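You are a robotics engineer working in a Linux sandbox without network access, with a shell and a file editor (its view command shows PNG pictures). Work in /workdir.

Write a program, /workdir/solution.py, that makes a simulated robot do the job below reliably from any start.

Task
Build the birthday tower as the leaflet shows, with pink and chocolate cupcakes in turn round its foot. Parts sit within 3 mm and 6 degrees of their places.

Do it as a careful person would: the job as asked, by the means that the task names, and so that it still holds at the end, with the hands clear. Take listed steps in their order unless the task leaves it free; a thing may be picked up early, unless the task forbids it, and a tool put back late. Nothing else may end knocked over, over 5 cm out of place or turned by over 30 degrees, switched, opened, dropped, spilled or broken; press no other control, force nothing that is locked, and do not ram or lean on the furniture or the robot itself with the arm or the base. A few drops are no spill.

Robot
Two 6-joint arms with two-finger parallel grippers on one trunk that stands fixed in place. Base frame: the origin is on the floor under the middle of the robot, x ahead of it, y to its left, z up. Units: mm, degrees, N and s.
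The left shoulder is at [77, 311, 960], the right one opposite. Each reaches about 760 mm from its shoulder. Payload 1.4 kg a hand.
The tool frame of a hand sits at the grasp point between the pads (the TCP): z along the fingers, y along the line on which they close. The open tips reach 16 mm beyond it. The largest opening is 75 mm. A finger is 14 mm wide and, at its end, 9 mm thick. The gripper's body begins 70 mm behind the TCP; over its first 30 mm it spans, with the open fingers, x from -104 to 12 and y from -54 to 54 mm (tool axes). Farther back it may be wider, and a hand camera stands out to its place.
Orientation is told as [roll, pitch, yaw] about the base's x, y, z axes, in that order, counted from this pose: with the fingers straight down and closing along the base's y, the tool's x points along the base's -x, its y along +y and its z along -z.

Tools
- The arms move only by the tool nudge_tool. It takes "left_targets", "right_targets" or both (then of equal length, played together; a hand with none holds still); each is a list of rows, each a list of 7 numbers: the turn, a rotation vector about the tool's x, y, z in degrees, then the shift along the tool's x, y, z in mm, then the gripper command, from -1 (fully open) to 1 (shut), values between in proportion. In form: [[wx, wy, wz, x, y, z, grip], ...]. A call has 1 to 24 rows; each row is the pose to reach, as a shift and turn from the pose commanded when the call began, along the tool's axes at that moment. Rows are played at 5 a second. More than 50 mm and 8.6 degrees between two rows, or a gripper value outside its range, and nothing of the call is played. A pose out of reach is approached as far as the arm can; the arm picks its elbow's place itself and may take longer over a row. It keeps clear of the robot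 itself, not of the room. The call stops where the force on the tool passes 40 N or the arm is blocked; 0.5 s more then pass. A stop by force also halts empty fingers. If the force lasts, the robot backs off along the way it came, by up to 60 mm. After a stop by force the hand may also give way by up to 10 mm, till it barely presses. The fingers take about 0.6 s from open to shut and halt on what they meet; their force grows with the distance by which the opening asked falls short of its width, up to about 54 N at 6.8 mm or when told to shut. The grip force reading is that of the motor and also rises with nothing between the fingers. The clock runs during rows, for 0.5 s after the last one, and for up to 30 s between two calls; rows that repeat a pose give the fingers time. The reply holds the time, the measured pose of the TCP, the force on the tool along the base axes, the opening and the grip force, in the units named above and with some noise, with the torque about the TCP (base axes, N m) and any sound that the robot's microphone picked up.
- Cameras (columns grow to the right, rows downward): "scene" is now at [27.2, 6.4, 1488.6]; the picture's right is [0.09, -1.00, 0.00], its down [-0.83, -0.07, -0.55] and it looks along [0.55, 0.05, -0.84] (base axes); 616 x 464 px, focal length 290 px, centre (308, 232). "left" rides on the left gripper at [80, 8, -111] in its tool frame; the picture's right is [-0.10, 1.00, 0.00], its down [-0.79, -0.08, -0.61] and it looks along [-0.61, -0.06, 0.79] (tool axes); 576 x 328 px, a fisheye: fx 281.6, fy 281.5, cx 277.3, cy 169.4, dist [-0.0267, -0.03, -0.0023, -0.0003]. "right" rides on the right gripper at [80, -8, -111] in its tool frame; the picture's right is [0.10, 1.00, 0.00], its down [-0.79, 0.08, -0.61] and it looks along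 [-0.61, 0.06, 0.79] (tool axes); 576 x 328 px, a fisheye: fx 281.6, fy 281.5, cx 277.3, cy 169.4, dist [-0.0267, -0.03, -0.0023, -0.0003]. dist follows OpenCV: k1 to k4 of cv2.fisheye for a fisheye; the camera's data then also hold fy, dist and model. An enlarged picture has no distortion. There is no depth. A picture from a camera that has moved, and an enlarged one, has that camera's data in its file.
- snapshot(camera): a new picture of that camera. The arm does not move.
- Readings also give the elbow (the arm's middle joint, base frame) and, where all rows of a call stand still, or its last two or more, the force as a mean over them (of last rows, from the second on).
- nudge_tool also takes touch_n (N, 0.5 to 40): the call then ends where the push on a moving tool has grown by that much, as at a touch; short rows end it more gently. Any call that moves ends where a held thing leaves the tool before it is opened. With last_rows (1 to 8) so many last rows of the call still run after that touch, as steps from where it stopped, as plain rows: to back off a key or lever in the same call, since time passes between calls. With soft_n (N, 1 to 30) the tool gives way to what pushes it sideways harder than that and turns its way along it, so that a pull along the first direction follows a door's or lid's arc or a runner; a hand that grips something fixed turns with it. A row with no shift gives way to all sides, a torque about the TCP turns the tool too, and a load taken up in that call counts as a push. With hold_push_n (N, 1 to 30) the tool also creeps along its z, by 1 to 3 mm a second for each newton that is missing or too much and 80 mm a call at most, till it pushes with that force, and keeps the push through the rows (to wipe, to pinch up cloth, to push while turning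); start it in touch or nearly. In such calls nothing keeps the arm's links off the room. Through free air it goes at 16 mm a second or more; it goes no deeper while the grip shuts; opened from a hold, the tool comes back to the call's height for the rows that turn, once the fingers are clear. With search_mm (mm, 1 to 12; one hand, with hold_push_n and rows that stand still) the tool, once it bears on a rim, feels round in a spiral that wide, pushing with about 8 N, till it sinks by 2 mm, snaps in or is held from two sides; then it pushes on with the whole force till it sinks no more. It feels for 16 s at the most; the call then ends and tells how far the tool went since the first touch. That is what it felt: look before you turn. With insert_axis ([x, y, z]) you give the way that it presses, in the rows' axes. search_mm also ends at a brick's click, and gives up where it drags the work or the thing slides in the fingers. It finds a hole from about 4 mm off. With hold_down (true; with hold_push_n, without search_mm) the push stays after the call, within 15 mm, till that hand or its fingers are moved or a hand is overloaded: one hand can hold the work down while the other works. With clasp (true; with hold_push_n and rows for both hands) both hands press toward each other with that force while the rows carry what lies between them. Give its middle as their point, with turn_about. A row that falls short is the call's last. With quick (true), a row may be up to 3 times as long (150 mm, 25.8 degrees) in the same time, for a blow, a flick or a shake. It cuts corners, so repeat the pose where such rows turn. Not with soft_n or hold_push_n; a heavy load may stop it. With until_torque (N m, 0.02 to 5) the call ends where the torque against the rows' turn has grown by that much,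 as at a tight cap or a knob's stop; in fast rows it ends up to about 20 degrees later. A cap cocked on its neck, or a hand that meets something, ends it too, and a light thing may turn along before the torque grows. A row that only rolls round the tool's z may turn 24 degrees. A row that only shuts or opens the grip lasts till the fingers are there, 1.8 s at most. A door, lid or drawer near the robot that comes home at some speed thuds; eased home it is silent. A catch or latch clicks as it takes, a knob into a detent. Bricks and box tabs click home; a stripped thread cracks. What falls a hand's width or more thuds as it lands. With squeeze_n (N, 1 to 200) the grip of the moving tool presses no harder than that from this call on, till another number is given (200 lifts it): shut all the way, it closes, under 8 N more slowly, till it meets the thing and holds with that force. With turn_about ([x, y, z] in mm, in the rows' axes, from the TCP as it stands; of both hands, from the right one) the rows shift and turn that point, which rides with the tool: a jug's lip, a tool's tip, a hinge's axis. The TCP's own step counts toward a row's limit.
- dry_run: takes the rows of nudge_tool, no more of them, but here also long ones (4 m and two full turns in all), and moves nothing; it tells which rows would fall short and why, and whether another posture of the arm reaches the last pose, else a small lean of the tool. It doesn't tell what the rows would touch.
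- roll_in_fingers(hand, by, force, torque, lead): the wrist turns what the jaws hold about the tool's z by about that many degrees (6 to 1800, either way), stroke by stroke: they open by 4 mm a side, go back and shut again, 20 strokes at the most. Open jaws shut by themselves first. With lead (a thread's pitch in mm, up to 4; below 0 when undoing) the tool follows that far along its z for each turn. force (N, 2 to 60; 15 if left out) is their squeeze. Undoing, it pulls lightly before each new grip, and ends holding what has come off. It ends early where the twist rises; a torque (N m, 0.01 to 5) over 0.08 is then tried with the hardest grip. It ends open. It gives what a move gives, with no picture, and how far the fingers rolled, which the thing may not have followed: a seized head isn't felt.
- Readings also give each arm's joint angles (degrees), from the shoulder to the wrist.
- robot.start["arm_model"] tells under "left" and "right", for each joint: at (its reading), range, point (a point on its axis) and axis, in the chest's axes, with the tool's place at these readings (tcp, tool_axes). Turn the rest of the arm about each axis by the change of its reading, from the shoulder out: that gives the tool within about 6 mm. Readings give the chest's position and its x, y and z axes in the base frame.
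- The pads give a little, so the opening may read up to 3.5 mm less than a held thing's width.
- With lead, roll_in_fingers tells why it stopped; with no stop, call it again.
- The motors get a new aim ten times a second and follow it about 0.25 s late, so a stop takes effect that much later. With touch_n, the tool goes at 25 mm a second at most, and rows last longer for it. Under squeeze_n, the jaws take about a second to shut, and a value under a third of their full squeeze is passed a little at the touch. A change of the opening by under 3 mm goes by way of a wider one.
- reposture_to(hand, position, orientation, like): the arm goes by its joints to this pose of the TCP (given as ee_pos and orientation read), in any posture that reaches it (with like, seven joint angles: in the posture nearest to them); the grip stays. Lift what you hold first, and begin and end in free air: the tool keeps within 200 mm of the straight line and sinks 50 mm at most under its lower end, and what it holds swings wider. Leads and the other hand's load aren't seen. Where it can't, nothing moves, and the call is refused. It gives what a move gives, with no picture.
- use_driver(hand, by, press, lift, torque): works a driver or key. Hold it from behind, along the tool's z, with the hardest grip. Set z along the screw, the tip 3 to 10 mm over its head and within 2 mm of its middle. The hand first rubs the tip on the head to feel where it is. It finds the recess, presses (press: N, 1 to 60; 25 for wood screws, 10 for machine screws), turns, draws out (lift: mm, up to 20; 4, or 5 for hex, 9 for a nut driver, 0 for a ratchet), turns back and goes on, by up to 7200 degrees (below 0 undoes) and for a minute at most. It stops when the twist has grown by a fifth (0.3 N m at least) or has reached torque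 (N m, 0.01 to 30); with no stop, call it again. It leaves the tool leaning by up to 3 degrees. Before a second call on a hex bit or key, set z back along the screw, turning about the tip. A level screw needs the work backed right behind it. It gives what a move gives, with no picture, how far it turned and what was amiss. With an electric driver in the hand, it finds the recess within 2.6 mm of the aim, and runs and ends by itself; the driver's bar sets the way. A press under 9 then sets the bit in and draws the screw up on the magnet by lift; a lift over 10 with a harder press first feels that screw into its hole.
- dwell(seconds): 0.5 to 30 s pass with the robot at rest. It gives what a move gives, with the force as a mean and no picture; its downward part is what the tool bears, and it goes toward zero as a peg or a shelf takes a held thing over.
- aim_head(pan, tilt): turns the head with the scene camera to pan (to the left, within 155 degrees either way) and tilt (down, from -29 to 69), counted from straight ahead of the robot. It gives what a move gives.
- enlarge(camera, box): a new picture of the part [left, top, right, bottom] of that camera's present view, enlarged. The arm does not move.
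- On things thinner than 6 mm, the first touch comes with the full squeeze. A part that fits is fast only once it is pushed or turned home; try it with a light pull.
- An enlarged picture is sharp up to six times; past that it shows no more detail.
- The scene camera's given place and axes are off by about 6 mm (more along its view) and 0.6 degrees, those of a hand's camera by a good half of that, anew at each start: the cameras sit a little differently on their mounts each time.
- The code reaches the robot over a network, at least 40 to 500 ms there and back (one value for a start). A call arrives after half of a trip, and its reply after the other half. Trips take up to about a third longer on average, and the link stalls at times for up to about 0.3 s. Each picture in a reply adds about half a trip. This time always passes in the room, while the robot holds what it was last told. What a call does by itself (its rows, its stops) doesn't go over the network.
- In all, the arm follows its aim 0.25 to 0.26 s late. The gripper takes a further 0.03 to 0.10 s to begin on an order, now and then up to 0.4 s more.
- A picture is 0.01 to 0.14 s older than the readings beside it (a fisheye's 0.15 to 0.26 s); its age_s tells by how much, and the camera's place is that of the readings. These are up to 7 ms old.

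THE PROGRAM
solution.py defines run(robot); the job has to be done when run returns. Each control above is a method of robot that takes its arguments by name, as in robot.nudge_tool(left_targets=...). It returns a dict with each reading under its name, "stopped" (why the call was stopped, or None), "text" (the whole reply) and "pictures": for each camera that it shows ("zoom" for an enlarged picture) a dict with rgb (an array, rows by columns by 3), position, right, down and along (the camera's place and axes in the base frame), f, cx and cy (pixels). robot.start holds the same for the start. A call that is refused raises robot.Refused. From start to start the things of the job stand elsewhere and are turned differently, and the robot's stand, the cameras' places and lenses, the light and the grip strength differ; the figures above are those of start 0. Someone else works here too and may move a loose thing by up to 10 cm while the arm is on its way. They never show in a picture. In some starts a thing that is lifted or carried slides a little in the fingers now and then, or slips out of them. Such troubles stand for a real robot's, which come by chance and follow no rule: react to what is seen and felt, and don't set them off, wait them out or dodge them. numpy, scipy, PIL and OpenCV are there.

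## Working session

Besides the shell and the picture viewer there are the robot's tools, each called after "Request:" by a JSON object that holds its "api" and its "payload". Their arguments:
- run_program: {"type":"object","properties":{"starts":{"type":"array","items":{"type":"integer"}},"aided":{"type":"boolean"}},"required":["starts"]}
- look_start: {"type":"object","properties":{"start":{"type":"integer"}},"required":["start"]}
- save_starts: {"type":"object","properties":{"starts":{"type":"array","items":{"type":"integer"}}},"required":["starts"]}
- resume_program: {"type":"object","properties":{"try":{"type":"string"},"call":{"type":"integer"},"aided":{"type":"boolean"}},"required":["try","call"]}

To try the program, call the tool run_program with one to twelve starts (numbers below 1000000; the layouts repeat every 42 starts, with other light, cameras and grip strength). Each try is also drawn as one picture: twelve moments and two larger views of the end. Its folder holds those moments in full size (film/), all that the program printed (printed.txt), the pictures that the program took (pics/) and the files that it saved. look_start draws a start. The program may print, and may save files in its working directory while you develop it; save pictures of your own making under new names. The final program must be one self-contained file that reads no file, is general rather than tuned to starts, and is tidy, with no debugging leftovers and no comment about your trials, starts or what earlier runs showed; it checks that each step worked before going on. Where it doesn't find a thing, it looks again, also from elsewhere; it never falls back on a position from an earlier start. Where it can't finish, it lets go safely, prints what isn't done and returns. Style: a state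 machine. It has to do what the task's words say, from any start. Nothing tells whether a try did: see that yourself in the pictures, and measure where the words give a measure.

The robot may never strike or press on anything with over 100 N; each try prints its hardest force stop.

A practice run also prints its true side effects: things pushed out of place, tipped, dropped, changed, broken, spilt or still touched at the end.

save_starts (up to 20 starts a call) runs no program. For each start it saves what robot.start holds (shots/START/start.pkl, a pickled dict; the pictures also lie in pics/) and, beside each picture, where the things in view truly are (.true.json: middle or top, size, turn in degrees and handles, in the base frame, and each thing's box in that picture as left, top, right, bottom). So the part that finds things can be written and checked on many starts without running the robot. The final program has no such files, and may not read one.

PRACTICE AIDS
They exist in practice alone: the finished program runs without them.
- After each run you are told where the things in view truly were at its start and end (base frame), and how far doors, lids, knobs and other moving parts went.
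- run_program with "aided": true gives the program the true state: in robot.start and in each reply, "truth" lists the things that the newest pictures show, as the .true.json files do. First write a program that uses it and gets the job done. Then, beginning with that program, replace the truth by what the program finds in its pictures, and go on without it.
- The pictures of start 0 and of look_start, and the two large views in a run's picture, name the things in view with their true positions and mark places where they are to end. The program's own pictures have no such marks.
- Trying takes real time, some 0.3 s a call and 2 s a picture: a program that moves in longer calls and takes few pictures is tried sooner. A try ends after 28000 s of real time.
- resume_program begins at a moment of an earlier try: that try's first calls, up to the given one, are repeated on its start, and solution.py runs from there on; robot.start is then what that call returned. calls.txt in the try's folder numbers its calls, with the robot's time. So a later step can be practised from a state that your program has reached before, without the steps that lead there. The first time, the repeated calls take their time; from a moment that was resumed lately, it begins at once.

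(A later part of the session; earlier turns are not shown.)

```bash
cd /workdir; sed -n 215,395p src/g_job.py
```

```text
    def search(self):
        """Looks with the hands' cameras where the head cannot see; ends the job if no part is left to go on with."""
        kind, stand = self.step, self.gauge.stand().p
        for name in sorted(self.arms, key=lambda name: name != kind.hand):
            side = np.sign(self.arms[name].base[1])
            for centre in stand + [[110, 50 * side, 0], [200, 280 * side, 0], [0, 280 * side, 0]]:
                if self.missing(kind) and self.face(self.use(name), centre, bearing(centre - self.arm.base), 5, 960, 170):
                    view = self.arm.look(centre, 260)
                    self.layout.hide(view, self.layout.parts)
                    self.find_loose(view, kind, True)
        return self.choose if self.layout.loose(kind) else None

    def choose(self):
        """Decides on the next move of the leaflet's steps; after each step all is looked over."""
        layout = self.layout
        kind = next((kind for kind in STEPS if layout.vacant(kind)), None)
        if kind is not self.step or kind and not layout.loose(kind):
            self.step = kind
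            return self.survey
        if kind is None:
            return None
        self.turning = None if layout.strays(*STEPS) else self.plan_turn(kind)
        self.use('left' if self.turning else kind.hand)
        if self.turning:
            return self.turn
        self.plan_transfer(kind)
        return self.fetch_cake if kind is CAKE else self.fetch

    def ring_angles(self, rings):
        """How far round these rings lie from the side of the stand that faces the left arm."""
        stand = self.gauge.stand()
        return wrap(stand.yaw + bearing(rings) - bearing(self.arms['left'].base - stand.p))

    def plan_turn(self, kind):
        """The empty ring by which to move the stand and the angle to turn it by, if that is called for."""
        layout = self.layout
        rings = np.concatenate([flavour.seats[layout.vacant(flavour)] for flavour in (PINK, CHOCOLATE)])
        angles = self.ring_angles(rings)
        handles = np.flatnonzero(abs(angles) <= SECTOR + 8)
        if not len(handles):
            return None
        if kind is PILLAR:
            if layout.seated(PILLAR) or norm(self.berth - self.gauge.stand().p) < 35:
                return None
            return rings[abs(angles).argmin()], 0.0
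        wanted = self.ring_angles(kind.seats[layout.vacant(kind)])
        if len(rings) == 1 and layout.loose(CAKE):
            turns = [goal - angles[0] for goal in range(-45, 46, 5)]
            *worth, now = (plan[0] for plan in self.plan_cake(*turns, 0))
            eased = np.convolve(np.pad(worth, 2, 'wrap'), np.ones(5) / 5, 'valid') - 0.003 * np.abs(turns)
            self.aligned += 1
            if now < eased.max() - 0.7 * self.aligned or abs(angles[0]) > SECTOR:
                return rings[0], turns[eased.argmax()]
            return None
        if (abs(wanted) <= SECTOR).any() and len(handles) > 1:
            return None

        def worth(option):
            beyond = np.sort(np.maximum(abs(wrap(wanted + option[1])) - 47, 0))[:2]
            return -beyond.sum() - 0.5 * beyond[0] - 0.05 * abs(option[1])

        return max(((rings[handle], goal - angles[handle]) for handle in handles for goal in range(-60, 61, 5)), key=worth)

    def turn(self):
        """Grips an empty ring and slides or turns the stand by it."""
        arm, (ring, angle), stand = self.arm, self.turning, self.gauge.stand()
        goal = upright(*self.berth, stand.yaw + angle)
        stages = [Pose(*stage) for stage in zip(*between(stand, goal, np.linspace(0, 1, int(abs(angle) / 12) + 2)))]
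        options = [(twist, pitch) for twist in range(-40, 41, 10) for pitch in range(10, 41, 10)]
        grips = [Pose(ring + UP * 1.5, lean(bearing(-ring) + twist, pitch)) @ Pose([-3, 0, -16]) for twist, pitch in options]
        fixed = self.layout.surroundings()[1:]
        worth = np.minimum(
            merit(arm, [[stand @ grip + UP * 8, backed(stand @ grip)] for grip in grips], 62, self.layout.blocks()),
            merit(arm, [[stage @ grip for stage in stages] + [backed(goal @ grip)] for grip in grips], 62, fixed))
        best = (worth - np.abs(options) @ [0.02, 0.03] - awkwardness(arm, [stand @ grip for grip in grips]) / 2).argmax()
        note('turn', ring, angle, goal.p, options[best], worth[best])
        if worth[best] < SQUEEZE:
            raise Setback('the stand cannot be turned from here')
        grip = grips[best]
        arm.set_gap(62)
        self.travel(arm, backed(stand @ grip))
        stand = self.sight_stand(arm, arm.look(stand.p, 125), 8)
        arm.move(stand @ grip + UP * 7, speed=70)
        arm.settle(stand @ grip, tolerance=1.5)
        arm.set_gap(0)
        note('ring gap', arm.gap)
        if abs(arm.gap - 48) > 4:
            raise Setback('the fingers missed the ring')
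        grip = stand.inv() @ arm.pose
        try:
            ticks = np.linspace(0, 1, int(max(abs(angle) / 4, norm(goal.p - stand.p) / 8)) + 4)[1:]
            path = [Pose(*stage) @ grip for stage in zip(*between(stand, goal, ticks ** 2 * (3 - 2 * ticks)))]
            arm.follow([arm.solve(pose.p, pose.R)[0] for pose in path], free=False)
            arm.relax()
        finally:
            arm.set_gap(62)
            self.gauge.shift_stand(arm.pose @ grip.inv(), 10)
        note('lag', goal.step_to(self.gauge.stand()))
        arm.move(backed(arm.pose + UP * 10), speed=70)
        self.sight_stand(arm, arm.look(self.gauge.stand().p, 125), 40, range(-24, 25, 4))
        return self.choose

    def rate_places(self, kind, tools, blocks):
        """The merit and the cost of setting down a part with each of these tool poses."""
        arm = self.arms[kind.hand]
        stations = [[tool, withdrawn(tool, kind), tool + UP * (kind.plunge + HOVER)] for tool in tools]
        worth, cost = merit(arm, stations, kind.gaps, blocks), awkwardness(arm, tools)
        if kind is CAKE:
            eye, stand = self.scene.eye().p, self.gauge.stand().p
            for point, weight in ((stand + CAKE.seats[0] + CAKE.middle, 0.1), (stand, 0.03)):
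                cost += [weight * max(95 - forearm_gap(arm, tool, eye, point), 0) if fit > -10 else 0
                         for tool, fit in zip(tools, worth)]
        return worth, cost

    def plan_cake(self, *turns):
        """For each of these turns of the stand, the best grip on the cake: its worth, merit and pose."""
        arm, layout, stand = self.arms['right'], self.layout, self.gauge.stand()
        part, seat = layout.loose(CAKE)[0], Pose(stand.p + CAKE.seats[0])
        blocks, best, rated = layout.blocks(part), [(-np.inf,)] * len(turns), {}
        for family in holds(CAKE):
            picks, side = [part.pose @ hold for hold in family], np.sign(family[0].R[2, 1])
            dip = np.degrees(np.arcsin(-family[0].R[2, 2]))
            pick = merit(arm, [[tool, backed(tool, CAKE_STANDOFF), tool + UP * 60] for tool in picks], 15 + dip, blocks)
            if side not in rated:
                rated[side] = np.array(self.rate_places(CAKE, [seat @ levelled(hold) for hold in family], blocks))
            cost = 0.15 * dip + awkwardness(arm, picks) / 2
            for index, quarter in product(range(len(turns)), range(4)):
                shift = round((stand.yaw + turns[index]) / 5) + 18 * quarter
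                place, extra = np.roll(rated[side], -shift, 1)
                both = np.minimum(pick, place + 2)
                worth = np.minimum(both, 7) - cost - extra / 2
                if worth.max() > best[index][0]:
                    best[index] = worth.max(), both[worth.argmax()], family[worth.argmax()]
        return best

    def choose_seat(self, kind):
        """Pillars and candles go in from the far side; cupcakes leave empty rings to turn the stand by."""
        layout, seats = self.layout, self.layout.vacant(kind)
        for stray in layout.strays(kind):
            return min(seats, key=lambda seat: norm(layout.seat(kind, seat).p - stray.pose.p))
        if not kind.soft:
            return max(seats, key=lambda seat: norm(layout.seat(kind, seat).p - self.arm.base))
        angles = dict(zip(seats, abs(self.ring_angles(kind.seats[seats]))))
        near = [seat for seat in seats if angles[seat] <= SECTOR] or seats
        return min(near, key=lambda seat: (((seat + 1) % 4 in seats) + ((seat - 1) % 4 in seats), angles[seat]))

    def plan_transfer(self, kind):
        """Chooses a part, a seat and a grip that suits both."""
        arm, layout, self.seat = self.arm, self.layout, self.choose_seat(kind)
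        fallen = [part for part in layout.loose(kind) if part.fallen]
        parts, seat = (layout.strays(kind) or fallen)[:1] or layout.loose(kind), layout.seat(kind, self.seat)
        if kind is PILLAR and parts[0].fallen and parts[0].pose.R[:, 2] @ (parts[0].pose.p - arm.base) < 0:
            parts[0].pose = parts[0].pose @ Pose(UP * kind.height, rot([180, 0, 0]))

        def blindness(tools, pose, blocks):
            eyes = np.array([backed(tool) @ arm.mount.p for tool in tools])
            return 6 * hiddenness(eyes, pose @ np.outer([0.3, 1, 1.7], kind.middle), blocks)

        def rate_seating(family):
            if kind.soft and parts[0].fallen:
                return 8, 0.05 * abs(pitch_on(family[0].inv()))
            tools, blocks = [seat @ hold for hold in family], layout.blocks(*layout.strays(kind)[:1])
            room, cost = self.rate_places(kind, tools, blocks)
            cost += blindness(tools, seat, blocks) + 0.2 * abs(pitch_on(family[0].inv()) - kind.pitch)
            return room[(room - cost).argmax()], cost[(room - cost).argmax()]

        def options():
            for family in holds(kind, parts[0].fallen):
                place, extra = rate_seating(family)
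                for part in parts:
                    tools, blocks = [part.pose @ hold for hold in family], layout.blocks(part)
                    pick = merit(arm, [[tool, backed(tool), tool + UP * kind.lift] for tool in tools], kind.gaps, blocks)
                    cost = awkwardness(arm, tools) + blindness(tools, part.pose, blocks) + 0.01 * part.pose.p[0]
                    best = (pick - cost).argmax()
                    both = min(pick[best], place)
                    yield both - cost[best] - extra + 3 * min(both, 0), both, family[best], part

        choices = [(*self.plan_cake(0)[0], parts[0])] if kind is CAKE else options()
        _, room, self.hold, self.part = max(choices, key=lambda choice: choice[0])
        note('plan', kind.name, self.part.pose.p, self.seat, room, pitch_on(self.hold.inv()))
        if room < SQUEEZE:
```

```bash
cd /workdir; cat src/d_robot.py; cat src/x_dev.py
```

```text
# ---------------------------------------------------------------- cameras and arms

class Setback(Exception):
    """A step didn't work as planned; it may be tried again."""


class Gauge:
    """A Kalman filter over the errors of the joints, shoulders and camera mounts, and the stand's place."""

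    JOINTS = {'left': slice(0, 6), 'right': slice(18, 24)}
    SHOULDERS = {'left': slice(6, 12), 'right': slice(24, 30)}
    MOUNTS = {'left': slice(12, 18), 'right': slice(30, 36), 'scene': slice(36, 42)}
    STAND = slice(42, 45)
    JOINT_SCATTER = 0.08

    def __init__(self):
        arm = [1.5, 1.5, 1.5, 3, 3, 3] + [5, 4, 3, 0.4, 0.7, 0.01] + [2.2, 2.2, 6, 0.3, 0.3, 0.3]
        self.spread = np.diag(np.square(arm + arm + [5, 5, 9, 0.6, 0.6, 0.6] + [100, 100, 45]))
        self.state = np.zeros(len(self.spread))

    def stand(self, state=None):
        x, y, yaw = (self.state if state is None else state)[self.STAND]
        return upright(x, y, DECK, yaw)

    def shift_stand(self, pose, doubt):
        self.state[self.STAND] = [*pose.p[:2], pose.yaw]
        self.spread[self.STAND, self.STAND] += np.eye(3) * doubt ** 2

    def learn(self, misfit, information, joints=None):
        """Takes in one sighting; misfit(state) is the step from the expected pose to the seen one."""
        state = self.state
        for _ in range(3):
            miss = misfit(state)
            slope = np.array([miss - misfit(state + d) for d in np.eye(len(state)) * 1e-3]).T / 1e-3
            noise = np.linalg.inv(information + np.eye(6) * 1e-4) + np.diag([0.2] * 3 + [0.05] * 3) ** 2
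            if joints:
                noise += slope[:, joints] @ slope[:, joints].T * self.JOINT_SCATTER ** 2
            gain = self.spread @ slope.T @ np.linalg.inv(slope @ self.spread @ slope.T + noise)
            state = self.state + gain @ (miss + slope @ (state - self.state))
        self.state, self.spread = state, self.spread - gain @ slope @ self.spread
        if joints:
            self.spread[joints, joints] += np.eye(6) * 0.02 ** 2


class Camera:
    NARROWEST = 110     # pixels that an enlarged picture spans at the least

    def __init__(self, robot, gauge, name, picture):
        self.robot, self.gauge, self.name = robot, gauge, name
        self.lens, self.cast = picture, colour_cast(picture)
        self.mount = camera_pose(picture)

    def eye(self, state=None):
        errors = (self.gauge.state if state is None else state)[Gauge.MOUNTS[self.name]]
        return self.mount @ Pose().moved(errors)

    def look(self, centres, radius):
        """An enlarged view of the balls of this radius round the given points."""
        points = np.reshape(centres, (-1, 1, 3)) + radius * np.r_[np.eye(3), -np.eye(3)]
        pixels = to_pixels(self.lens, self.eye().inv() @ points.reshape(-1, 3))
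        frame = np.array(self.lens['rgb'].shape[1::-1])
        low, high = np.clip([pixels.min(0), pixels.max(0)], 0, frame)
        size = np.minimum(np.clip((high - low).max(), self.NARROWEST, 420), frame)
        corner = np.clip((low + high - size) / 2, 0, frame - size)
        reply = self.robot.enlarge(camera=self.name, box=[int(v) for v in (*corner, *(corner + size))])
        return View(reply['pictures']['zoom'], self.eye(), self.cast)

    def panorama(self):
        """The whole table in one sharp view, stitched from enlargements of evened brightness."""
        tile = np.array(self.lens['rgb'].shape[1::-1]) // 4
        corner = (to_pixels(self.lens, self.eye().inv() @ [480, -30, TABLE + 30]) - tile * [1.5, 1]).astype(int)
        boxes = [np.r_[corner + tile * [i, j], corner + tile * [i + 1, j + 1]] for j in range(2) for i in range(3)]
        pictures = [self.robot.enlarge(camera=self.name, box=box.tolist())['pictures']['zoom'] for box in boxes]
        tiles = [picture['rgb'].astype(np.float32) + 1 for picture in pictures]
        for k in (0, 2, 3, 4, 5):
            seam = tiles[k - 3][-1] / tiles[k][0] if k > 2 else tiles[1][:, -(k > 0)] / tiles[k][:, -(k == 0)]
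            tiles[k] *= np.median(seam)
        rgb = np.vstack([np.hstack(tiles[:3]), np.hstack(tiles[3:])])
        return View({**pictures[0], 'rgb': rgb}, self.eye(), self.cast)

    def learn_stand(self, sighting):
        seen = sighting.outline.view.pose.inv() @ sighting.pose
        self.gauge.learn(lambda state: self.gauge.stand(state).step_to(self.eye(state) @ seen),
                         sighting.information, Gauge.JOINTS.get(self.name))


class Arm(Camera):
    """An arm with its camera. Poses are true ones: joint errors and friction are made up for."""

    FRICTION = np.array([0.24, 0.72, 0.62, 0.5, 0.45, 0.33])    # degrees that a moving joint trails
    BACKLASH = np.array([0.13, 0.05, 0.05, 0.07, 0.03, 0.07])
    GIVE = np.degrees(1e-3 / np.array([80.0, 80, 80, 10, 10, 10]))    # degrees per N mm
    OPENING = 75.0
    NARROWEST = 300

    def __init__(self, robot, gauge, name):
        super().__init__(robot, gauge, name, robot.start['pictures'][name])
        self.kinematics = Kinematics(robot.start['arm_model'][name], np.array(robot.start['chest position']))
        self.base = self.kinematics.base
        self.motors, self.play, self.sag, self.friction = None, np.zeros(6), np.zeros(6), self.FRICTION
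        self.grip, self.load, self.calibrated = -1.0, None, False
        self.shunned = []       # poses at which something went wrong
        self.read(robot.start)
        self.command = self.reading
        self.mount = self.reading.inv() @ self.mount

    def read(self, reply):
        turn = Rotation.from_euler('xyz', reply[self.name + '_orientation'], degrees=True).as_matrix()
        self.reading = Pose(reply[self.name + '_ee_pos'], turn @ FINGERS_DOWN)
        self.gap = reply[self.name + '_finger_gap']
        motors = self.kinematics.joints(self.reading)
        if self.motors is not None:
            self.play = np.clip(self.play + motors - self.motors, -self.BACKLASH, self.BACKLASH)
        self.motors = motors

    def joints(self, state=None):
        return self.motors - self.play + (self.gauge.state if state is None else state)[Gauge.JOINTS[self.name]]

    def shoulder(self, state=None):
        """The slight displacement of the whole arm."""
        errors = (self.gauge.state if state is None else state)[Gauge.SHOULDERS[self.name]]
        return Pose(self.base).moved(errors) @ Pose(-self.base)

    def solve(self, p, R):
        back = self.shoulder().inv()
        return self.kinematics.solve(back @ p, back.R @ R)

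    @property
    def pose(self):
        return self.shoulder() @ self.kinematics.tool(self.joints())

    def eye(self, state=None):
        return self.shoulder(state) @ self.kinematics.tool(self.joints(state)) @ super().eye(state)

    def look(self, centres, radius):
        view = super().look(centres, radius)
        for side in (-1, 1):
            view.cover(self.pose @ ((FINGER_HULL + [0, self.gap / 2, 0]) * [1, side, 1]))
        return view

    def learn_fingers(self):
        """Finds where the camera sits from the open fingertips; False if they don't stand out."""
        model, tool = fingers_model(self.gap), self.pose
        view = super().look(tool @ [[0, -40, 10], [0, 40, 10]], 18)
        outline = Outline(view, model, tool)
        shifts = (grid(9, 1) + UP * np.arange(-18, 19, 3)[:, None, None]).reshape(-1, 3) @ view.pose.R.T
        guess = tool + shifts[outline.match(tool @ outline.points + shifts[:, None], 3).argmax()]
        sighting = Sighting(view, model, guess, [5, 5, 9, 0.3, 0.3, 0.3], (6, 4, 3), tool)
        if sighting.share < 0.6:
            return False
        seen = view.pose.inv() @ sighting.pose
        self.gauge.learn(lambda state: tool.step_to(tool @ Camera.eye(self, state) @ seen), sighting.information)
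        return True

    def droop(self, joints):
        """How far the joints must be led to bear the carried load, which is (weight, place in the tool)."""
        if self.load is None:
            return np.zeros(6)
        tool, points, axes = self.kinematics.chain(joints)
        return self.GIVE * (np.cross(axes, tool @ self.load[1] - points) @ UP) * self.load[0]

    def send(self, aims):
        """Plays a list of commanded joint angles, in rows short enough for the robot."""
        poses, last = [], self.command
        for aim in aims:
            step = last.step_to(self.kinematics.tool(aim))
            count = int(max(norm(step[:3]) / 48, norm(step[3:]) / 8.3)) + 1
            poses += [last.moved(step * (k + 1) / count) for k in range(count)]
            last = poses[-1]
        for first in range(0, len(poses), 24):
            batch = poses[first:first + 24]
            moves = [self.command.inv() @ pose for pose in batch]
            rows = [[*map(float, rotvec(m.R)), *map(float, m.p), float(self.grip)] for m in moves]
            self.command = batch[-1]
            trouble = self.play_rows(rows)
            if trouble:
                raise Setback(f'the {self.name} arm was held up: {trouble}')

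    def play_rows(self, rows, **options):
        """Returns what kept the arm from following the rows, if anything did."""
        reply = self.robot.nudge_tool(**{self.name + '_targets': rows}, **options)
        self.read(reply)
        miss = self.kinematics.tool(self.motors + self.droop(self.motors)).step_to(self.command)
        trouble = reply['stopped'] or (norm(miss[:3]) > 45 or norm(miss[3:]) > 12) and 'out of reach'
        if trouble:
            note('trouble', trouble, miss, len(rows), self.motors)
            self.sag = np.zeros(6)
        if reply['stopped'] or 'out of reach' in reply['text']:
            self.command = self.reading
        return trouble

    def follow(self, path, free=True):
        """Runs through true joint angles, leading each joint by its friction the way it moves."""
        start = self.joints()
        anchor, way, aims = start.copy(), np.zeros(6), []
        short = np.abs(np.subtract(path, start)).max(0) < 1.5
        self.friction = np.where(short, self.friction, (2 * self.friction + self.FRICTION) / 3)
        for index, joints in enumerate(path):
            ahead = path[min(index + 1, len(path) - 1)]
            moving = abs(ahead - anchor) > 0.06
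            way[moving], anchor[moving] = np.sign(ahead - anchor)[moving], ahead[moving]
            lead = self.sag + self.droop(joints)
            if not index:
                aims.append(self.motors + lead + 0.8 * self.friction * way)
            travel = joints - start - self.play + (self.BACKLASH + self.friction) * way
            aims.append(self.motors + lead + travel * abs(way))
        self.send(aims)
        if free:
            lag = abs(way) * (aims[-1] - self.motors - lead - self.friction * way)
            self.sag += np.where(short, 0.3, 0.5) * lag
            self.friction = np.clip(self.friction + 0.3 * short * lag * way, 0.3 * self.FRICTION, 1.5 * self.FRICTION)

    def move(self, *goals, speed=180.0, free=True):
        """Goes through these poses in straight, eased moves."""
        path, start = [], self.pose
        for goal in goals:
            step = start.step_to(goal)
            seconds = max(norm(step[:3]) / speed, norm(step[3:]) / 28)
            if seconds > 0.004 or goal is goals[-1]:
                ticks = np.linspace(0, 1, int(5 * seconds) + 3)[1:]
                joints, room = self.solve(*between(start, goal, ticks ** 2 * (3 - 2 * ticks)))
                if room.min() < -8:
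                    raise Setback(f'the {self.name} arm cannot reach there')
                path, start = path + list(joints), goal
        self.follow(path, free)

    def settle(self, goal, point=ORIGIN, tolerance=0.8):
        """Brings a point of the tool to its goal, moving the few joints that do it most surely."""
        goal, weights = self.shoulder().inv() @ goal, np.array([1, 1, 0.6, 0.7, 0.7, 0.4])
        for patience in 1.12 ** np.arange(10):
            joints = self.joints()
            tool, points, axes = self.kinematics.chain(joints)
            miss = weights * np.r_[goal @ point - tool @ point, tool.step_to(goal)[3:]]
            if norm(miss[:3]) < tolerance * patience and norm(miss[3:]) < patience:
                return
            slope = weights[:, None] * np.c_[np.radians(np.cross(axes, tool @ point - points)), axes].T
            scatter = np.full(6, 0.1)
            scatter[2] = 0.12 / np.sin(np.radians(np.clip(joints[2] - Kinematics.STRAIGHT, 15, 90))) ** 2
            options = []
            for subset in range(1, 64):
                used = slope * (subset >> np.arange(6) & 1)
                turn = np.linalg.lstsq(used, miss, rcond=None)[0]
                cost = ((miss - used @ turn) ** 2).sum() + ((scatter * used) ** 2).sum() + 0.05 * turn @ turn
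                options.append((cost, turn))
            turn = min(options, key=lambda option: option[0])[1]
            count = int(abs(turn).max() / 0.5) + 2
            self.follow(joints + turn * np.arange(1, count + 1)[:, None] / count)
        raise Setback(f'the {self.name} hand does not come to rest in its place')

    def set_gap(self, gap, squeeze=200):
        self.grip = 1 - 2 * gap / self.OPENING
        self.play_rows([[0] * 6 + [self.grip]] * 2, squeeze_n=squeeze)

    def wait(self):
        """Gives the fingers time to come to rest."""
        self.read(self.robot.dwell(seconds=1))

    def grips(self, kind):
        """Whether the shut fingers have a part of this kind between them."""
        return -3.5 - 14 * kind.soft < self.gap - kind.width < 3

    def relax(self):
        """Stops pushing on whatever the hand bears against."""
        self.send([self.motors + self.sag + self.droop(self.joints())])

    def rehome(self, pose):
        """Goes to a pose in free air by an absolute command, from which later rows are counted."""
        joints = self.kinematics.joints(pose)
        angles = Rotation.from_matrix(pose.R @ FINGERS_DOWN).as_euler('xyz', degrees=True)
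        self.read(self.robot.reposture_to(hand=self.name, position=pose.p.tolist(), orientation=angles.tolist(),
                                          like=np.insert(joints, 2, 0).tolist()))
        self.command, self.sag = pose, np.zeros(6)




# ---- development hooks
import pickle,time,traceback,io,os
NOTES=open('notes.txt','w');CALLS=[0,0.];T0=time.time();RESUME=None;VERBOSE=None
def note(*a): print(CALLS[0],'%.0f'%CALLS[1],*[np.round(x,2) if isinstance(x,(np.ndarray,float)) else x for x in a],file=NOTES,flush=True)
np.set_printoptions(precision=2,suppress=True,linewidth=220,legacy='1.25')
VIEWS=[];JOB=[None];STATES={}
def freeze(o,memo):
    if isinstance(o,Kind):return ('kind',o.name)
    if isinstance(o,_Spy):return ('robot',)
    if callable(o) and hasattr(o,'__self__'):return ('state',o.__name__)
    if isinstance(o,dict):return ('dict',[(freeze(k,memo),freeze(v,memo)) for k,v in o.items()]) if 'rgb' not in o else ('lens',{**o,'rgb':o['rgb'].shape})
    if isinstance(o,(list,tuple,set)):return (type(o).__name__,[freeze(v,memo) for v in o])
    if type(o).__name__ in globals() and isinstance(globals()[type(o).__name__],type) and hasattr(o,'__dict__'):
        if id(o) in memo:return ('ref',id(o))
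        memo[id(o)]=o;return ('obj',type(o).__name__,id(o),{k:freeze(v,memo) for k,v in o.__dict__.items()})
    if isinstance(o,cycle):return ("raw",None)
    return ('raw',o.copy() if isinstance(o,np.ndarray) else o)
def thaw(t,memo,robot):
    k=t[0]
    if k=='kind':return next(x for x in (PILLAR,PINK,CHOCOLATE,CAKE,CANDLE) if x.name==t[1])
    if k=='robot':return robot
    if k=='state':return getattr(memo['job'],t[1])
    if k=='dict':return {thaw(a,memo,robot):thaw(b,memo,robot) for a,b in t[1]}
    if k=='lens':return {**t[1],'rgb':np.zeros(t[1]['rgb'],'u1')}
    if k in('list','tuple','set'):return {'list':list,'tuple':tuple,'set':set}[k](thaw(v,memo,robot) for v in t[1])
    if k=='ref':return memo[t[1]]
    if k=='obj':
        o=memo[t[2]]=object.__new__(globals()[t[1]]);memo.setdefault('job',o)
        for a,v in t[3].items():setattr(o,a,thaw(v,memo,robot))
        return o
    return t[1].copy() if isinstance(t[1],np.ndarray) else t[1]
def restore(run,call,robot=None,index=0):
    name,t=pickle.load(open(f'/workdir/runs/{run}/states.pkl','rb'))[call][index];j=thaw(t,{},robot);return j,name
def mark(job,state):
    note('STATE',state.__name__);STATES.setdefault(CALLS[0],[]).append((state.__name__,freeze(job,{})))
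def dump():
    pickle.dump(STATES,open('states.pkl','wb'));pickle.dump(VIEWS,open('views.pkl','wb'))
def _keep(self,v,tag):
    j=JOB[0]
    VIEWS.append(dict(cam=self.name,call=CALLS[0],pose=(v.pose.p,v.pose.R),cast=self.cast,tag=tag,lens={**v.lens,'rgb':cv2.imencode('.png' if tag!='pano' else '.jpg',np.clip(v.lens['rgb'],0,255).astype('u1'))[1]},job=freeze(j,{})))
    return v
_look=Camera.look;_pano=Camera.panorama
Camera.look=lambda self,*a,**k:_keep(self,_look(self,*a,**k),'')
Camera.panorama=lambda self,*a,**k:_keep(self,_pano(self,*a,**k),'pano')
class _Spy:
    def __init__(s,r):s.r=r;s.start=r.start;s.Refused=r.Refused
    def __getattr__(s,n):
        f=getattr(s.r,n)
        def g(**k):
            r=f(**k);CALLS[0]+=1;CALLS[1]=r.get('time',CALLS[1]);s.last=r
            for line in r.get('text','').split('\n'):
                if line and not line.startswith(('time','left_','right_','chest ','head pan','left joints allow','right joints allow','taken')) and 'times; it has' not in line:note('TEXT',line[:300])
            if r.get('stopped'):note('STOPPED',r['stopped'])
            if VERBOSE and n=='nudge_tool':note(' '.join(l for l in r['text'].split('\n') if l.startswith(VERBOSE)))
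            return r
        return g
_settle=Arm.settle
def _settle2(self,goal,point=ORIGIN,*a,**k):
    n=CALLS[0];e=goal@point-self.pose@point;_settle(self,goal,point,*a,**k);note('  settle',CALLS[0]-n,e,goal@point-self.pose@point,self.pose.step_to(goal)[3:])
Arm.settle=_settle2
DROPS={};COUNT={};STOP={}
START=int(os.getcwd().split('start')[-1]) if 'start' in os.getcwd() else -1
_send=Arm.send;_carry=Job.carry;_choose=Job.choose;DROP=[None]
def carry(self):
    k=self.part.kind.name.split()[0];COUNT[k]=COUNT.get(k,0)+1;DROP[0]=DROPS.get(START,{}).get((k,COUNT[k]))
    return _carry(self)
def choose(self):
    if START in STOP and not self.layout.vacant(STEPS[STOP[START]]):return None
    return _choose(self)
Job.carry=carry;Job.choose=choose
def _send2(self,aims):
    if DROP[0] is None:return _send(self,aims)
    f,DROP[0]=DROP[0],None;k=JOB[0].part.kind
    _send(self,aims[:max(1,int(f*len(aims)))]);note('DROP',k.name,self.pose.p)
    self.set_gap(k.width+10);self.robot.dwell(seconds=0.5);self.set_gap(0,k.squeeze)
    raise Setback('emulated slip')
Arm.send=_send2
def run(robot):
    note(os.getcwd(),START)
    spy=_Spy(robot);first=None
    if RESUME:
        JOB[0],name=restore(RESUME[0],RESUME[1],spy,*RESUME[2:]);CALLS[0]=RESUME[1];first=getattr(JOB[0],name)
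        if 'patch' in globals():patch(JOB[0])
        for arm in JOB[0].arms.values():
            if arm.name+'_ee_pos' in robot.start:arm.read(robot.start)
    else:JOB[0]=Job(spy)
    try:
        if 'experiment' in globals():experiment(JOB[0])
        else:JOB[0].run(first)
    except Exception:note(traceback.format_exc());raise
    finally:dump()
    note('real',time.time()-T0,'cpu',time.process_time())
```

```bash
cd /workdir; cat src/f_space.py src/e_find.py
```

```text
# ---------------------------------------------------------------- room to move

# The hand as balls (x, y, z, radius) in the tool's frame; a finger's y is counted from its pad.
FINGER_BALLS = np.array([[x, r, z, r] for x, z, r in [
    (4.5, 13.5, 3), (-1, 13.5, 3), (4, 6, 3.7), (-6, 6, 3.5), (3, -2, 4.3), (-6, -2, 4.3), (-16, -2, 3.5),
    (1, -12, 6), (-12, -12, 6), (-25, -14, 5), (-1, -24, 8.5), (-18, -26, 8.5), (-36, -28, 7), (-5, -40, 12.5),
    (-30, -42, 12.5), (-55, -48, 12.5), (-5, -56, 12.5), (-30, -56, 12.5), (-78, -50, 12.5), (-26, -14, 3),
    (-36, -24, 3), (-46, -34, 4), (-57, -38, 4), (-68, -39, 4), (-79, -40, 4)]])
BODY_BALLS = np.array([[x, y, -74, 12] for x in (-92, -69, -46, -23, 0) for y in (-28, 0, 28)] + [
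    [-44, 0, -104, 29], [-44, 0, -132, 29], [-44, 0, -166, 33], [-88, 0, -98, 18],
    [88, 0, -122, 23], [58, 0, -120, 12], [30, 0, -120, 12]], float)


def hand_balls(gaps):
    """The hand with its fingers at one opening or at several."""
    finger = np.concatenate([FINGER_BALLS + [0, gap / 2, 0, 0] for gap in np.atleast_1d(gaps)])
    return np.r_[finger, finger * [1, -1, 1, 1], BODY_BALLS]


def block(centre, radius, bottom, top, half=(0, 0), yaw=0.0):
    """An upright obstacle: a rectangle of the given half sides, widened all round by `radius`."""
    return [*centre[:2], *radial(yaw)[:2], *half, radius, bottom, top]


ROBOT_BODY = [block([-40, 0], 0, 0, 858, (200, 700)), block([60, 300], 62, 0, 1040), block([60, -300], 62, 0, 1040)]
FAR = 45.0      # distances beyond this don't matter


def clearance(balls, blocks):
    """The least distance from each set of balls to any block."""
    X, Y, Z, size = balls.reshape(-1, 4).T.copy()
    least, bottoms = np.full(len(X), FAR), Z - size - FAR
    for x, y, c, s, length, width, radius, bottom, top in blocks:
        near = np.flatnonzero((bottoms < top) & (abs(Y - y) < size + (FAR + length + width + radius)))
        dx, dy, z = X[near] - x, Y[near] - y, Z[near]
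        aside = np.hypot(np.maximum(abs(c * dx + s * dy) - length, 0),
                         np.maximum(abs(c * dy - s * dx) - width, 0)) - radius
        above = np.maximum(z - top, bottom - z)
        apart = np.hypot(np.maximum(aside, 0), np.maximum(above, 0)) + np.minimum(np.maximum(aside, above), 0)
        least[near] = np.minimum(least[near], apart - size[near])
    return least.reshape(balls.shape[:-1]).min(-1)


def assess(arm, p, R, balls, blocks):
    """For arrays of tool poses: the millimetres to the nearest obstacle and the degrees to a limit."""
    joints, room = arm.solve(p, R)
    centres = np.concatenate([p[..., None, :] + balls[:, :3] @ R.swapaxes(-1, -2),
                              arm.kinematics.wrist_points(joints, p, R)], -2)
    radii = np.broadcast_to(np.r_[balls[:, 3], 38, 40][:, None], (*centres.shape[:-1], 1))
    balls = np.concatenate([centres, radii], -1)
    return np.minimum(clearance(balls, blocks), clearance(balls[..., :-2, :], ROBOT_BODY)), room


def merit(arm, stations, gaps, blocks):
    """How comfortable the worst pose in each row of stations is; below zero it won't do."""
    p, R = np.array([[s.p for s in row] for row in stations]), np.array([[s.R for s in row] for row in stations])
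    worth = arm.solve(p, R)[1].min(1) - 3
    reached = worth > 0
    clear = assess(arm, p[reached], R[reached], hand_balls(gaps), blocks)[0].min(1)
    worth[reached] = np.minimum(worth[reached], clear - 2)
    return np.minimum(worth, 8)


def hiddenness(eyes, points, blocks):
    """For each eye, the share of the points that something hides from it."""
    lines = points[:, None] + (eyes[:, None, None] - points[:, None]) * np.linspace(0.1, 0.8, 12)[:, None]
    return (clearance(np.concatenate([lines, np.full((*lines.shape[:-1], 1), 5.0)], -1), blocks) < 0).mean(1)


def forearm_gap(arm, tool, eye, point):
    """How near the forearm comes to a line of sight with the tool at this pose."""
    offsets = np.linspace(*arm.kinematics.chain(arm.kinematics.joints(tool))[1][2:4], 8) - eye
    return norm(np.cross(offsets, point - eye), axis=1).min() / norm(point - eye)


def hide_arm(view, arm):
    """Marks what an arm hides in a view from the head."""
    corners, points = np.array(list(product((-0.85, 0.85), repeat=3))), arm.kinematics.chain(arm.joints())[1]
    for link in (points[2:4], points[3:]):
        view.cover(np.concatenate([point + 45 * corners for point in link]))
    for *centre, radius in hand_balls(arm.gap):
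        view.cover(arm.pose @ (centre + radius * corners))


def route(arm, goal, balls, blocks):
    """The shortest clear way to a pose, by way of up to two raised or drawn-in poses, and its margin."""
    start = arm.pose
    ends = np.array([start.p, goal.p])
    slack = assess(arm, ends, np.array([start.R, goal.R]), balls, blocks)[0] - 1.5
    least_room = min(3, arm.solve(start.p, start.R)[1] - 1)

    @cache
    def is_clear(first, second, margin):
        p, R = between(first, second, np.linspace(0, 1, int(norm(second.p - first.p) / 12) + 6))
        needed = np.minimum((slack + max(margin - 8, 0) / 48 * norm(p[:, None] - ends, axis=2)).min(1), margin)
        joints, room = arm.solve(p, R)
        return (room.min() > least_room and abs(np.diff(joints, axis=0)).max() < 45
                and (assess(arm, p, R, balls, blocks)[0] > needed).all())

    def vias(pose):
        inward = radial(bearing(arm.base - pose.p))
        return [pose + (UP * rise + inward * pull) for rise in (0, 30, 60, 100, 150, 200) for pull in (0, 50, 110)]

    def length(way):
        return sum(norm(b.p - a.p) for a, b in zip(way, way[1:]))

    def by_joints(way):
        joints = np.linspace(*(arm.solve(pose.p, pose.R)[0] for pose in way[1:3]), 6)[1:-1]
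        return [*way[:2], *(arm.shoulder() @ arm.kinematics.tool(q) for q in joints), *way[2:]]

    ways = sorted(([start, a, b, goal] for a, b in product(vias(start), vias(goal))), key=length)
    for margin, shape in ((20, list), (10, list), (10, by_joints), (4, list), (4, by_joints), (1.5, list)):
        for way in ways:
            if is_clear(*way[:2], margin) and is_clear(*way[2:], margin):
                way = shape(way)
                if all(is_clear(*leg, margin) for leg in zip(way[1:-2], way[2:])):
                    return way[1:], margin
    arm.shunned.append(goal)
    raise Setback(f'the {arm.name} arm finds no clear way')


# ---------------------------------------------------------------- what stands on the table

@dataclass(eq=False)
class Part:
    kind: Kind
    pose: Pose              # in the base frame while it is loose, in the stand's once it is seated
    seat: int = None
    upset: bool = False     # it has come down somewhere by accident

    @property
    def fallen(self):
        return self.pose.tilt > 45

    def balls(self, held):
        """Balls that fill it, in the frame of the tool that holds it."""
        balls = []
        for radius, bottom, top in self.kind.bodies:
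            size = min(radius, max((top - bottom) / 2, 4))
            ring = (radius - size) * radial(np.arange(0, 360, 360 if radius == size else 20))
            for height in np.linspace(bottom + size, top - size, int((top - bottom) / size / 2) + 1):
                balls += [[*point, size] for point in held @ (ring + UP * height)]
        return np.array(balls)

    def blocks(self, pose):
        if pose.tilt > 15:
            return [block([x, y], size, z - size, z + size) for x, y, z, size in self.balls(pose)]
        return [block(pose @ (UP * (low + high) / 2), radius, pose.p[2] + low, pose.p[2] + high)
                for radius, low, high in self.kind.bodies]


class Layout:
    """The parts, the stand and the things round them, as last seen."""

    def __init__(self, gauge):
        self.gauge, self.parts, self.fixtures, self.front = gauge, [], {}, None
        self.spots = []         # where the cupcakes stood at first
        self.misses = []        # where a part seemed to be, but was not found or had no room for a grip

    def loose(self, *kinds):
        return [part for part in self.parts if part.kind in kinds and part.seat is None]

    def seated(self, *kinds):
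        return [part for part in self.parts if part.kind in kinds and part.seat is not None]

    def vacant(self, kind):
        return sorted(set(range(len(kind.seats))) - {part.seat for part in self.seated(kind)})

    def strays(self, *kinds):
        """The loose parts that are on the stand."""
        return [part for part in self.loose(*kinds) if norm((part.pose.p - self.gauge.stand().p)[:2]) < STAND_RADIUS]

    def pose(self, part):
        return part.pose if part.seat is None else self.gauge.stand() @ part.pose

    def seat(self, kind, index):
        support = self.pose(self.seated(CAKE)[0]) if kind is CANDLE else self.gauge.stand()
        return support @ Pose(kind.seats[index])

    def surroundings(self, *without):
        """All that is in the way apart from the stand and what is seated on it."""
        return [block(ORIGIN, 2000, 0, TABLE), *(entry for entries in self.fixtures.values() for entry in entries),
                *(entry for part in self.loose(*STEPS) if part not in without for entry in part.blocks(part.pose))]

    def blocks(self, *without):
        stand = self.gauge.stand()
        return [*self.surroundings(*without), block(stand.p, STAND_RADIUS, TABLE, DECK),
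                *(block(peg, 4.3, DECK, DECK + PEG_HEIGHT) for peg in stand @ PEGS[self.vacant(PILLAR)]),
                *(entry for part in self.seated(*STEPS) for entry in part.blocks(self.pose(part)))]

    def airspace(self):
        """The blocks to keep clear of on the way: a cupcake may have been moved to anywhere on its tray."""
        tray = [[*entry[:-1], PINK.rest + PINK.height] for entry in self.fixtures['tray']]
        return self.blocks() + tray * bool(self.loose(PINK, CHOCOLATE))

    def floor(self):
        """Points all over the surfaces on which a part may come down."""
        places, stand = WORKSPACE + UP * TABLE, block(self.gauge.stand().p, STAND_RADIUS, TABLE, DECK)
        balls = np.c_[places + UP * 2, np.ones(len(places))][:, None]
        for top in (self.fixtures['tray'][0], self.fixtures['rack'][0], stand):
            places[clearance(balls, [top]) < 0, 2] = top[-1]
        places = places[clearance(balls, self.fixtures['leaflet']) > 0]
        return np.concatenate([places, *(self.pose(cake) @ (grid(48, 4) + UP * 63) for cake in self.seated(CAKE))])

    def is_new(self, point):
        """Whether a part seen at this point is neither a known one nor one that could not be taken up."""
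        known = [entry for part in self.parts for entry in part.blocks(self.pose(part))]
        return clearance(np.r_[point, 1][None], known) > 0 and sum(norm(point - miss) < 25 for miss in self.misses) < 3

    def hide(self, view, parts):
        """Marks what these parts hide in a view."""
        for part in parts:
            view.cover(part.kind.hull(self.pose(part)))

    def among_seated(self, model, pose=Pose(), *without):
        """A model at this pose on the stand, less what the seated parts hide of it."""
        return shaded(model, [[x, y, radius, z + low, z + high] for part in self.seated(*STEPS) if part not in without
                              for x, y, z in [pose.inv() @ part.pose.p] for radius, low, high in part.kind.bodies])

    def is_gone(self, view, part):
        """Whether a view shows the seat of a seated part, but not the part."""
        pose, bare = self.pose(part), sunk(part.kind.model) if part.kind.soft else part.kind.model
        model, eye = self.among_seated(bare, part.pose, part), pose.inv() @ view.pose.p
        whole, shown = (sum(len(edge[1]) for edge in edges(eye)) for edges in (bare, model))
        if shown < 0.5 * whole:
            return False
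        sighting = Sighting(view, model, pose, [2.5, 2.5, 1, 1, 1, 3], (8, 6, 4, 3, 2))
        note('seated', part.kind.name, sighting.share, pose.step_to(sighting.pose))
        return sighting.share < 0.35

    def note_fixtures(self, view, room):
        """Places the rack, the tray and the riser under their parts, and marks what else is near."""
        pillars, candles, (cake,), cupcakes = (np.array([part.pose.p for part in self.loose(*kinds)])
                                               for kinds in ([PILLAR], [CANDLE], [CAKE], [PINK, CHOCOLATE]))
        rack = upright(*(pillars.mean(0) + candles.mean(0)) / 2, bearing(pillars.mean(0) - candles.mean(0)))
        tray = upright(*cupcakes.mean(0), bearing(np.linalg.svd(cupcakes - cupcakes.mean(0))[2][0]))
        stand, light = self.gauge.stand(), view.tints['light']
        self.front, self.spots = min(candles[:, 0].min(), cupcakes[:, 0].min()) - 25, cupcakes
        view.cover(rack @ np.array(list(product((-48, 48), (-103, 103), (-22, 0)))))
        view.cover(tray @ np.array(list(product((-180, 180), (-105, 105), [0]))))
        view.cover(stand @ (STAND_RADIUS * radial(np.arange(0, 360, 15))))
        view.cover(CAKE.hull(upright(*cake[:2], TABLE)))
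        self.hide(view, self.parts)
        view.covered = cv2.dilate(view.covered, np.ones((27, 27)))
        # To the right of the cake stand other people's things: they are tinted or dark.
        cells = grid(360, 14) + [*cake[:2], TABLE + 5]
        cells = cells[(cells[:, 1] < cake[1] - 90) & (cells[:, 0] > self.front + 25)]
        pixels = view.project(cells)
        shade, tint = (sample(cv2.blur(image, (5, 5)), pixels) for image in (
            light, np.hypot(view.tints['blue'], 1.5 * view.tints['rosy'])))
        clutter = cells[view.shows(pixels) & ((tint > 0.11) | (shade < np.median(shade) - 0.8))]
        # Behind the stand, the first sharp edges are those of the leaflet's foot.
        lanes = np.array(list(product(range(-300, 301, 10), range(110, 400, 4))))[:, ::-1].reshape(61, -1, 2)
        lanes = np.dstack([lanes + stand.p[:2], np.full(lanes.shape[:2], TABLE)])
        pixels = view.project(lanes)
        sharp = view.shows(pixels) & (sample(cv2.blur(abs(light - cv2.blur(light, (9, 9))), (7, 7)), pixels) > 0.03)
        depths = median_filter(np.where(sharp, lanes[..., 0], np.inf).min(1), 5)
        # The higher table on the left has a blue cloth near its corner.
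        cells = grid(400, 10) + [800, 650, COUNTER]
        cloth = cells[(cells[:, 1] > cupcakes[:, 1].max() + 70) & (colour_share(room, 'blue', cells, grid(40, 10)) > 0.55)]
        corners = cloth[cloth.sum(1).argsort()[:1]] - [70, 100, 0]
        self.fixtures = {
            'rack': [block(rack.p, 0, TABLE, DECK, (45, 100), rack.yaw)]
                    + [block(peg, 4.5, DECK, DECK + PEG_HEIGHT) for peg in pillars],
            'tray': [block(tray.p, 0, TABLE, TABLE + 4.5, (162, 90), tray.yaw)],
            'riser': [block(cake, 36, TABLE, RISER), block(cake, 50, TABLE, TABLE + 4)],
            'leaflet': [block([x + 40, y], 0, TABLE, 1000, (40, 20))
                        for x, y in zip(depths[::3], lanes[::3, 0, 1]) if x < 900],
            'counter': [block(corner + 300, 0, 0, COUNTER, (300, 300)) for corner in corners],
            'clutter': [block(cell, 10, TABLE, TABLE + 160) for cell in clutter]}

    def berth(self):
        """Where the stand is best within reach of both arms, on the table and clear of the rest."""
        here = self.gauge.stand().p * [1, 1, 0]
        places = here + grid(160, 10)
        places = places[places[:, 0] >= min(self.front + 110, here[0])]
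        others = self.fixtures['rack'] + self.fixtures['tray'] + self.fixtures['riser'] + [
            block(part.pose.p, part.kind.radius, 0, 0) for part in self.loose(*STEPS)]
        way = here + (places - here)[:, None] * np.linspace(0, 1, 6)[:, None]
        balls = np.concatenate([way, np.full((*way.shape[:2], 1), STAND_RADIUS)], -1)
        clear = clearance(balls[:, :, None], [[*entry[:7], -1, 1] for entry in others])
        cost = norm(places - [440, 0, 0], axis=1) + 4 * np.maximum(28 - clear[:, -1], 0)
        cost += 1000 * (clear.min(1) < min(clear[0, 0] - 2, 15))
        return places[cost.argmin()] + UP * DECK


# ---------------------------------------------------------------- finding things

STANDING = [8, 8, 1.0, 0.2, 0.2, 10]        # slack of a thing that stands on a known level
LEANING = [8, 8, 2.0, 3, 3, 10]             # and of one that has come down anyhow
WORKSPACE = grid(640, 4) + [500, -30, 0]
WORKSPACE = WORKSPACE[abs(WORKSPACE[:, 0] - 500) < 290]


def peaks(places, scores, least, apart, count):
    """Indices of the best places that lie some way from each other."""
    scores, chosen = scores.copy(), []
    while len(chosen) < count and (scores > least).any():
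        chosen.append(scores.argmax())
        scores[norm(places - places[chosen[-1]], axis=1) < apart] = 0
    return chosen


def colour_share(view, colour, places, marks):
    """For each place, the share of these points round it that show the colour."""
    return np.mean([sample(view.colours[colour], pixels) * view.shows(pixels)
                    for mark in marks for pixels in [view.project(places + mark)]], 0)


def best_sighting(view, model, guesses, slack, reaches=(8, 5, 3, 2)):
    return max((Sighting(view, model, guess, slack, reaches) for guess in guesses), key=lambda s: s.share)


def distinct(view, kind, sightings):
    """The good sightings, best first, less those that are the same thing seen in another way."""
    kept, pixels = [], []
    for sighting in sorted(sightings, key=lambda s: -s.share):
        middle = sighting.pose @ kind.middle
        apart = max(1.3 * kind.radius, 16) * view.scale(middle)
        if sighting.share > 0.5 and all(norm(view.project(middle) - pixel) > apart for pixel in pixels):
            kept.append(sighting)
            pixels.append(view.project(middle))
    return kept


def spot(view, kind, places, fallen=False):
    """Sightings of the parts of a kind that stand, or lie, near any of these places."""
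    posture, ring = kind.lying if fallen else Pose(), radial(np.arange(0, 360, 30))
    turns = range(0, 360, 12) if fallen else range(0, 90, 9) if kind is CAKE else (0,)
    marks = posture @ kind.marks.mean(0) + kind.radius / 3 * ring if fallen else kind.marks
    scores = colour_share(view, kind.colour, places, marks)
    places, scores = places[scores > 0.2], scores[scores > 0.2]
    scores -= colour_share(view, kind.colour, places, UP * (posture @ kind.middle) + (1.5 * kind.radius + 8) * ring)
    found, model = [], gripped(kind.model, posture)
    for index in peaks(places, scores, 0.15, max(kind.radius, 12), 4 + 4 * len(kind.seats)):
        guesses = sweep(view, model, Pose(places[index]), 9 + 0.25 * kind.radius, 2, turns, 2)
        found.append(best_sighting(view, model, guesses, LEANING if fallen else STANDING))
        found[-1].pose = found[-1].pose @ posture
    return distinct(view, kind, found)


def spot_stand(view, model, yaw, doubt):
    """The stand anywhere on the table, turned within `doubt` of `yaw`; or None."""
    places, ring = WORKSPACE + UP * DECK, radial(np.arange(0, 360, 15))
    scores = colour_share(view, 'blue', places, 122 * ring) - colour_share(view, 'blue', places, 140 * ring)
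    guesses = [guess for index in peaks(places, scores, 0.2, 100, 2) for half in (-doubt, 0)
               for guess in sweep(view, model, upright(*places[index], yaw + half), 8, 2, range(0, doubt, 3), 1)]
    sighting = guesses and best_sighting(view, model, guesses, [20, 20, 10, 0.7, 0.7, 10], (8, 6, 4, 3, 2))
    return sighting if sighting and sighting.share > 0.5 else None
```

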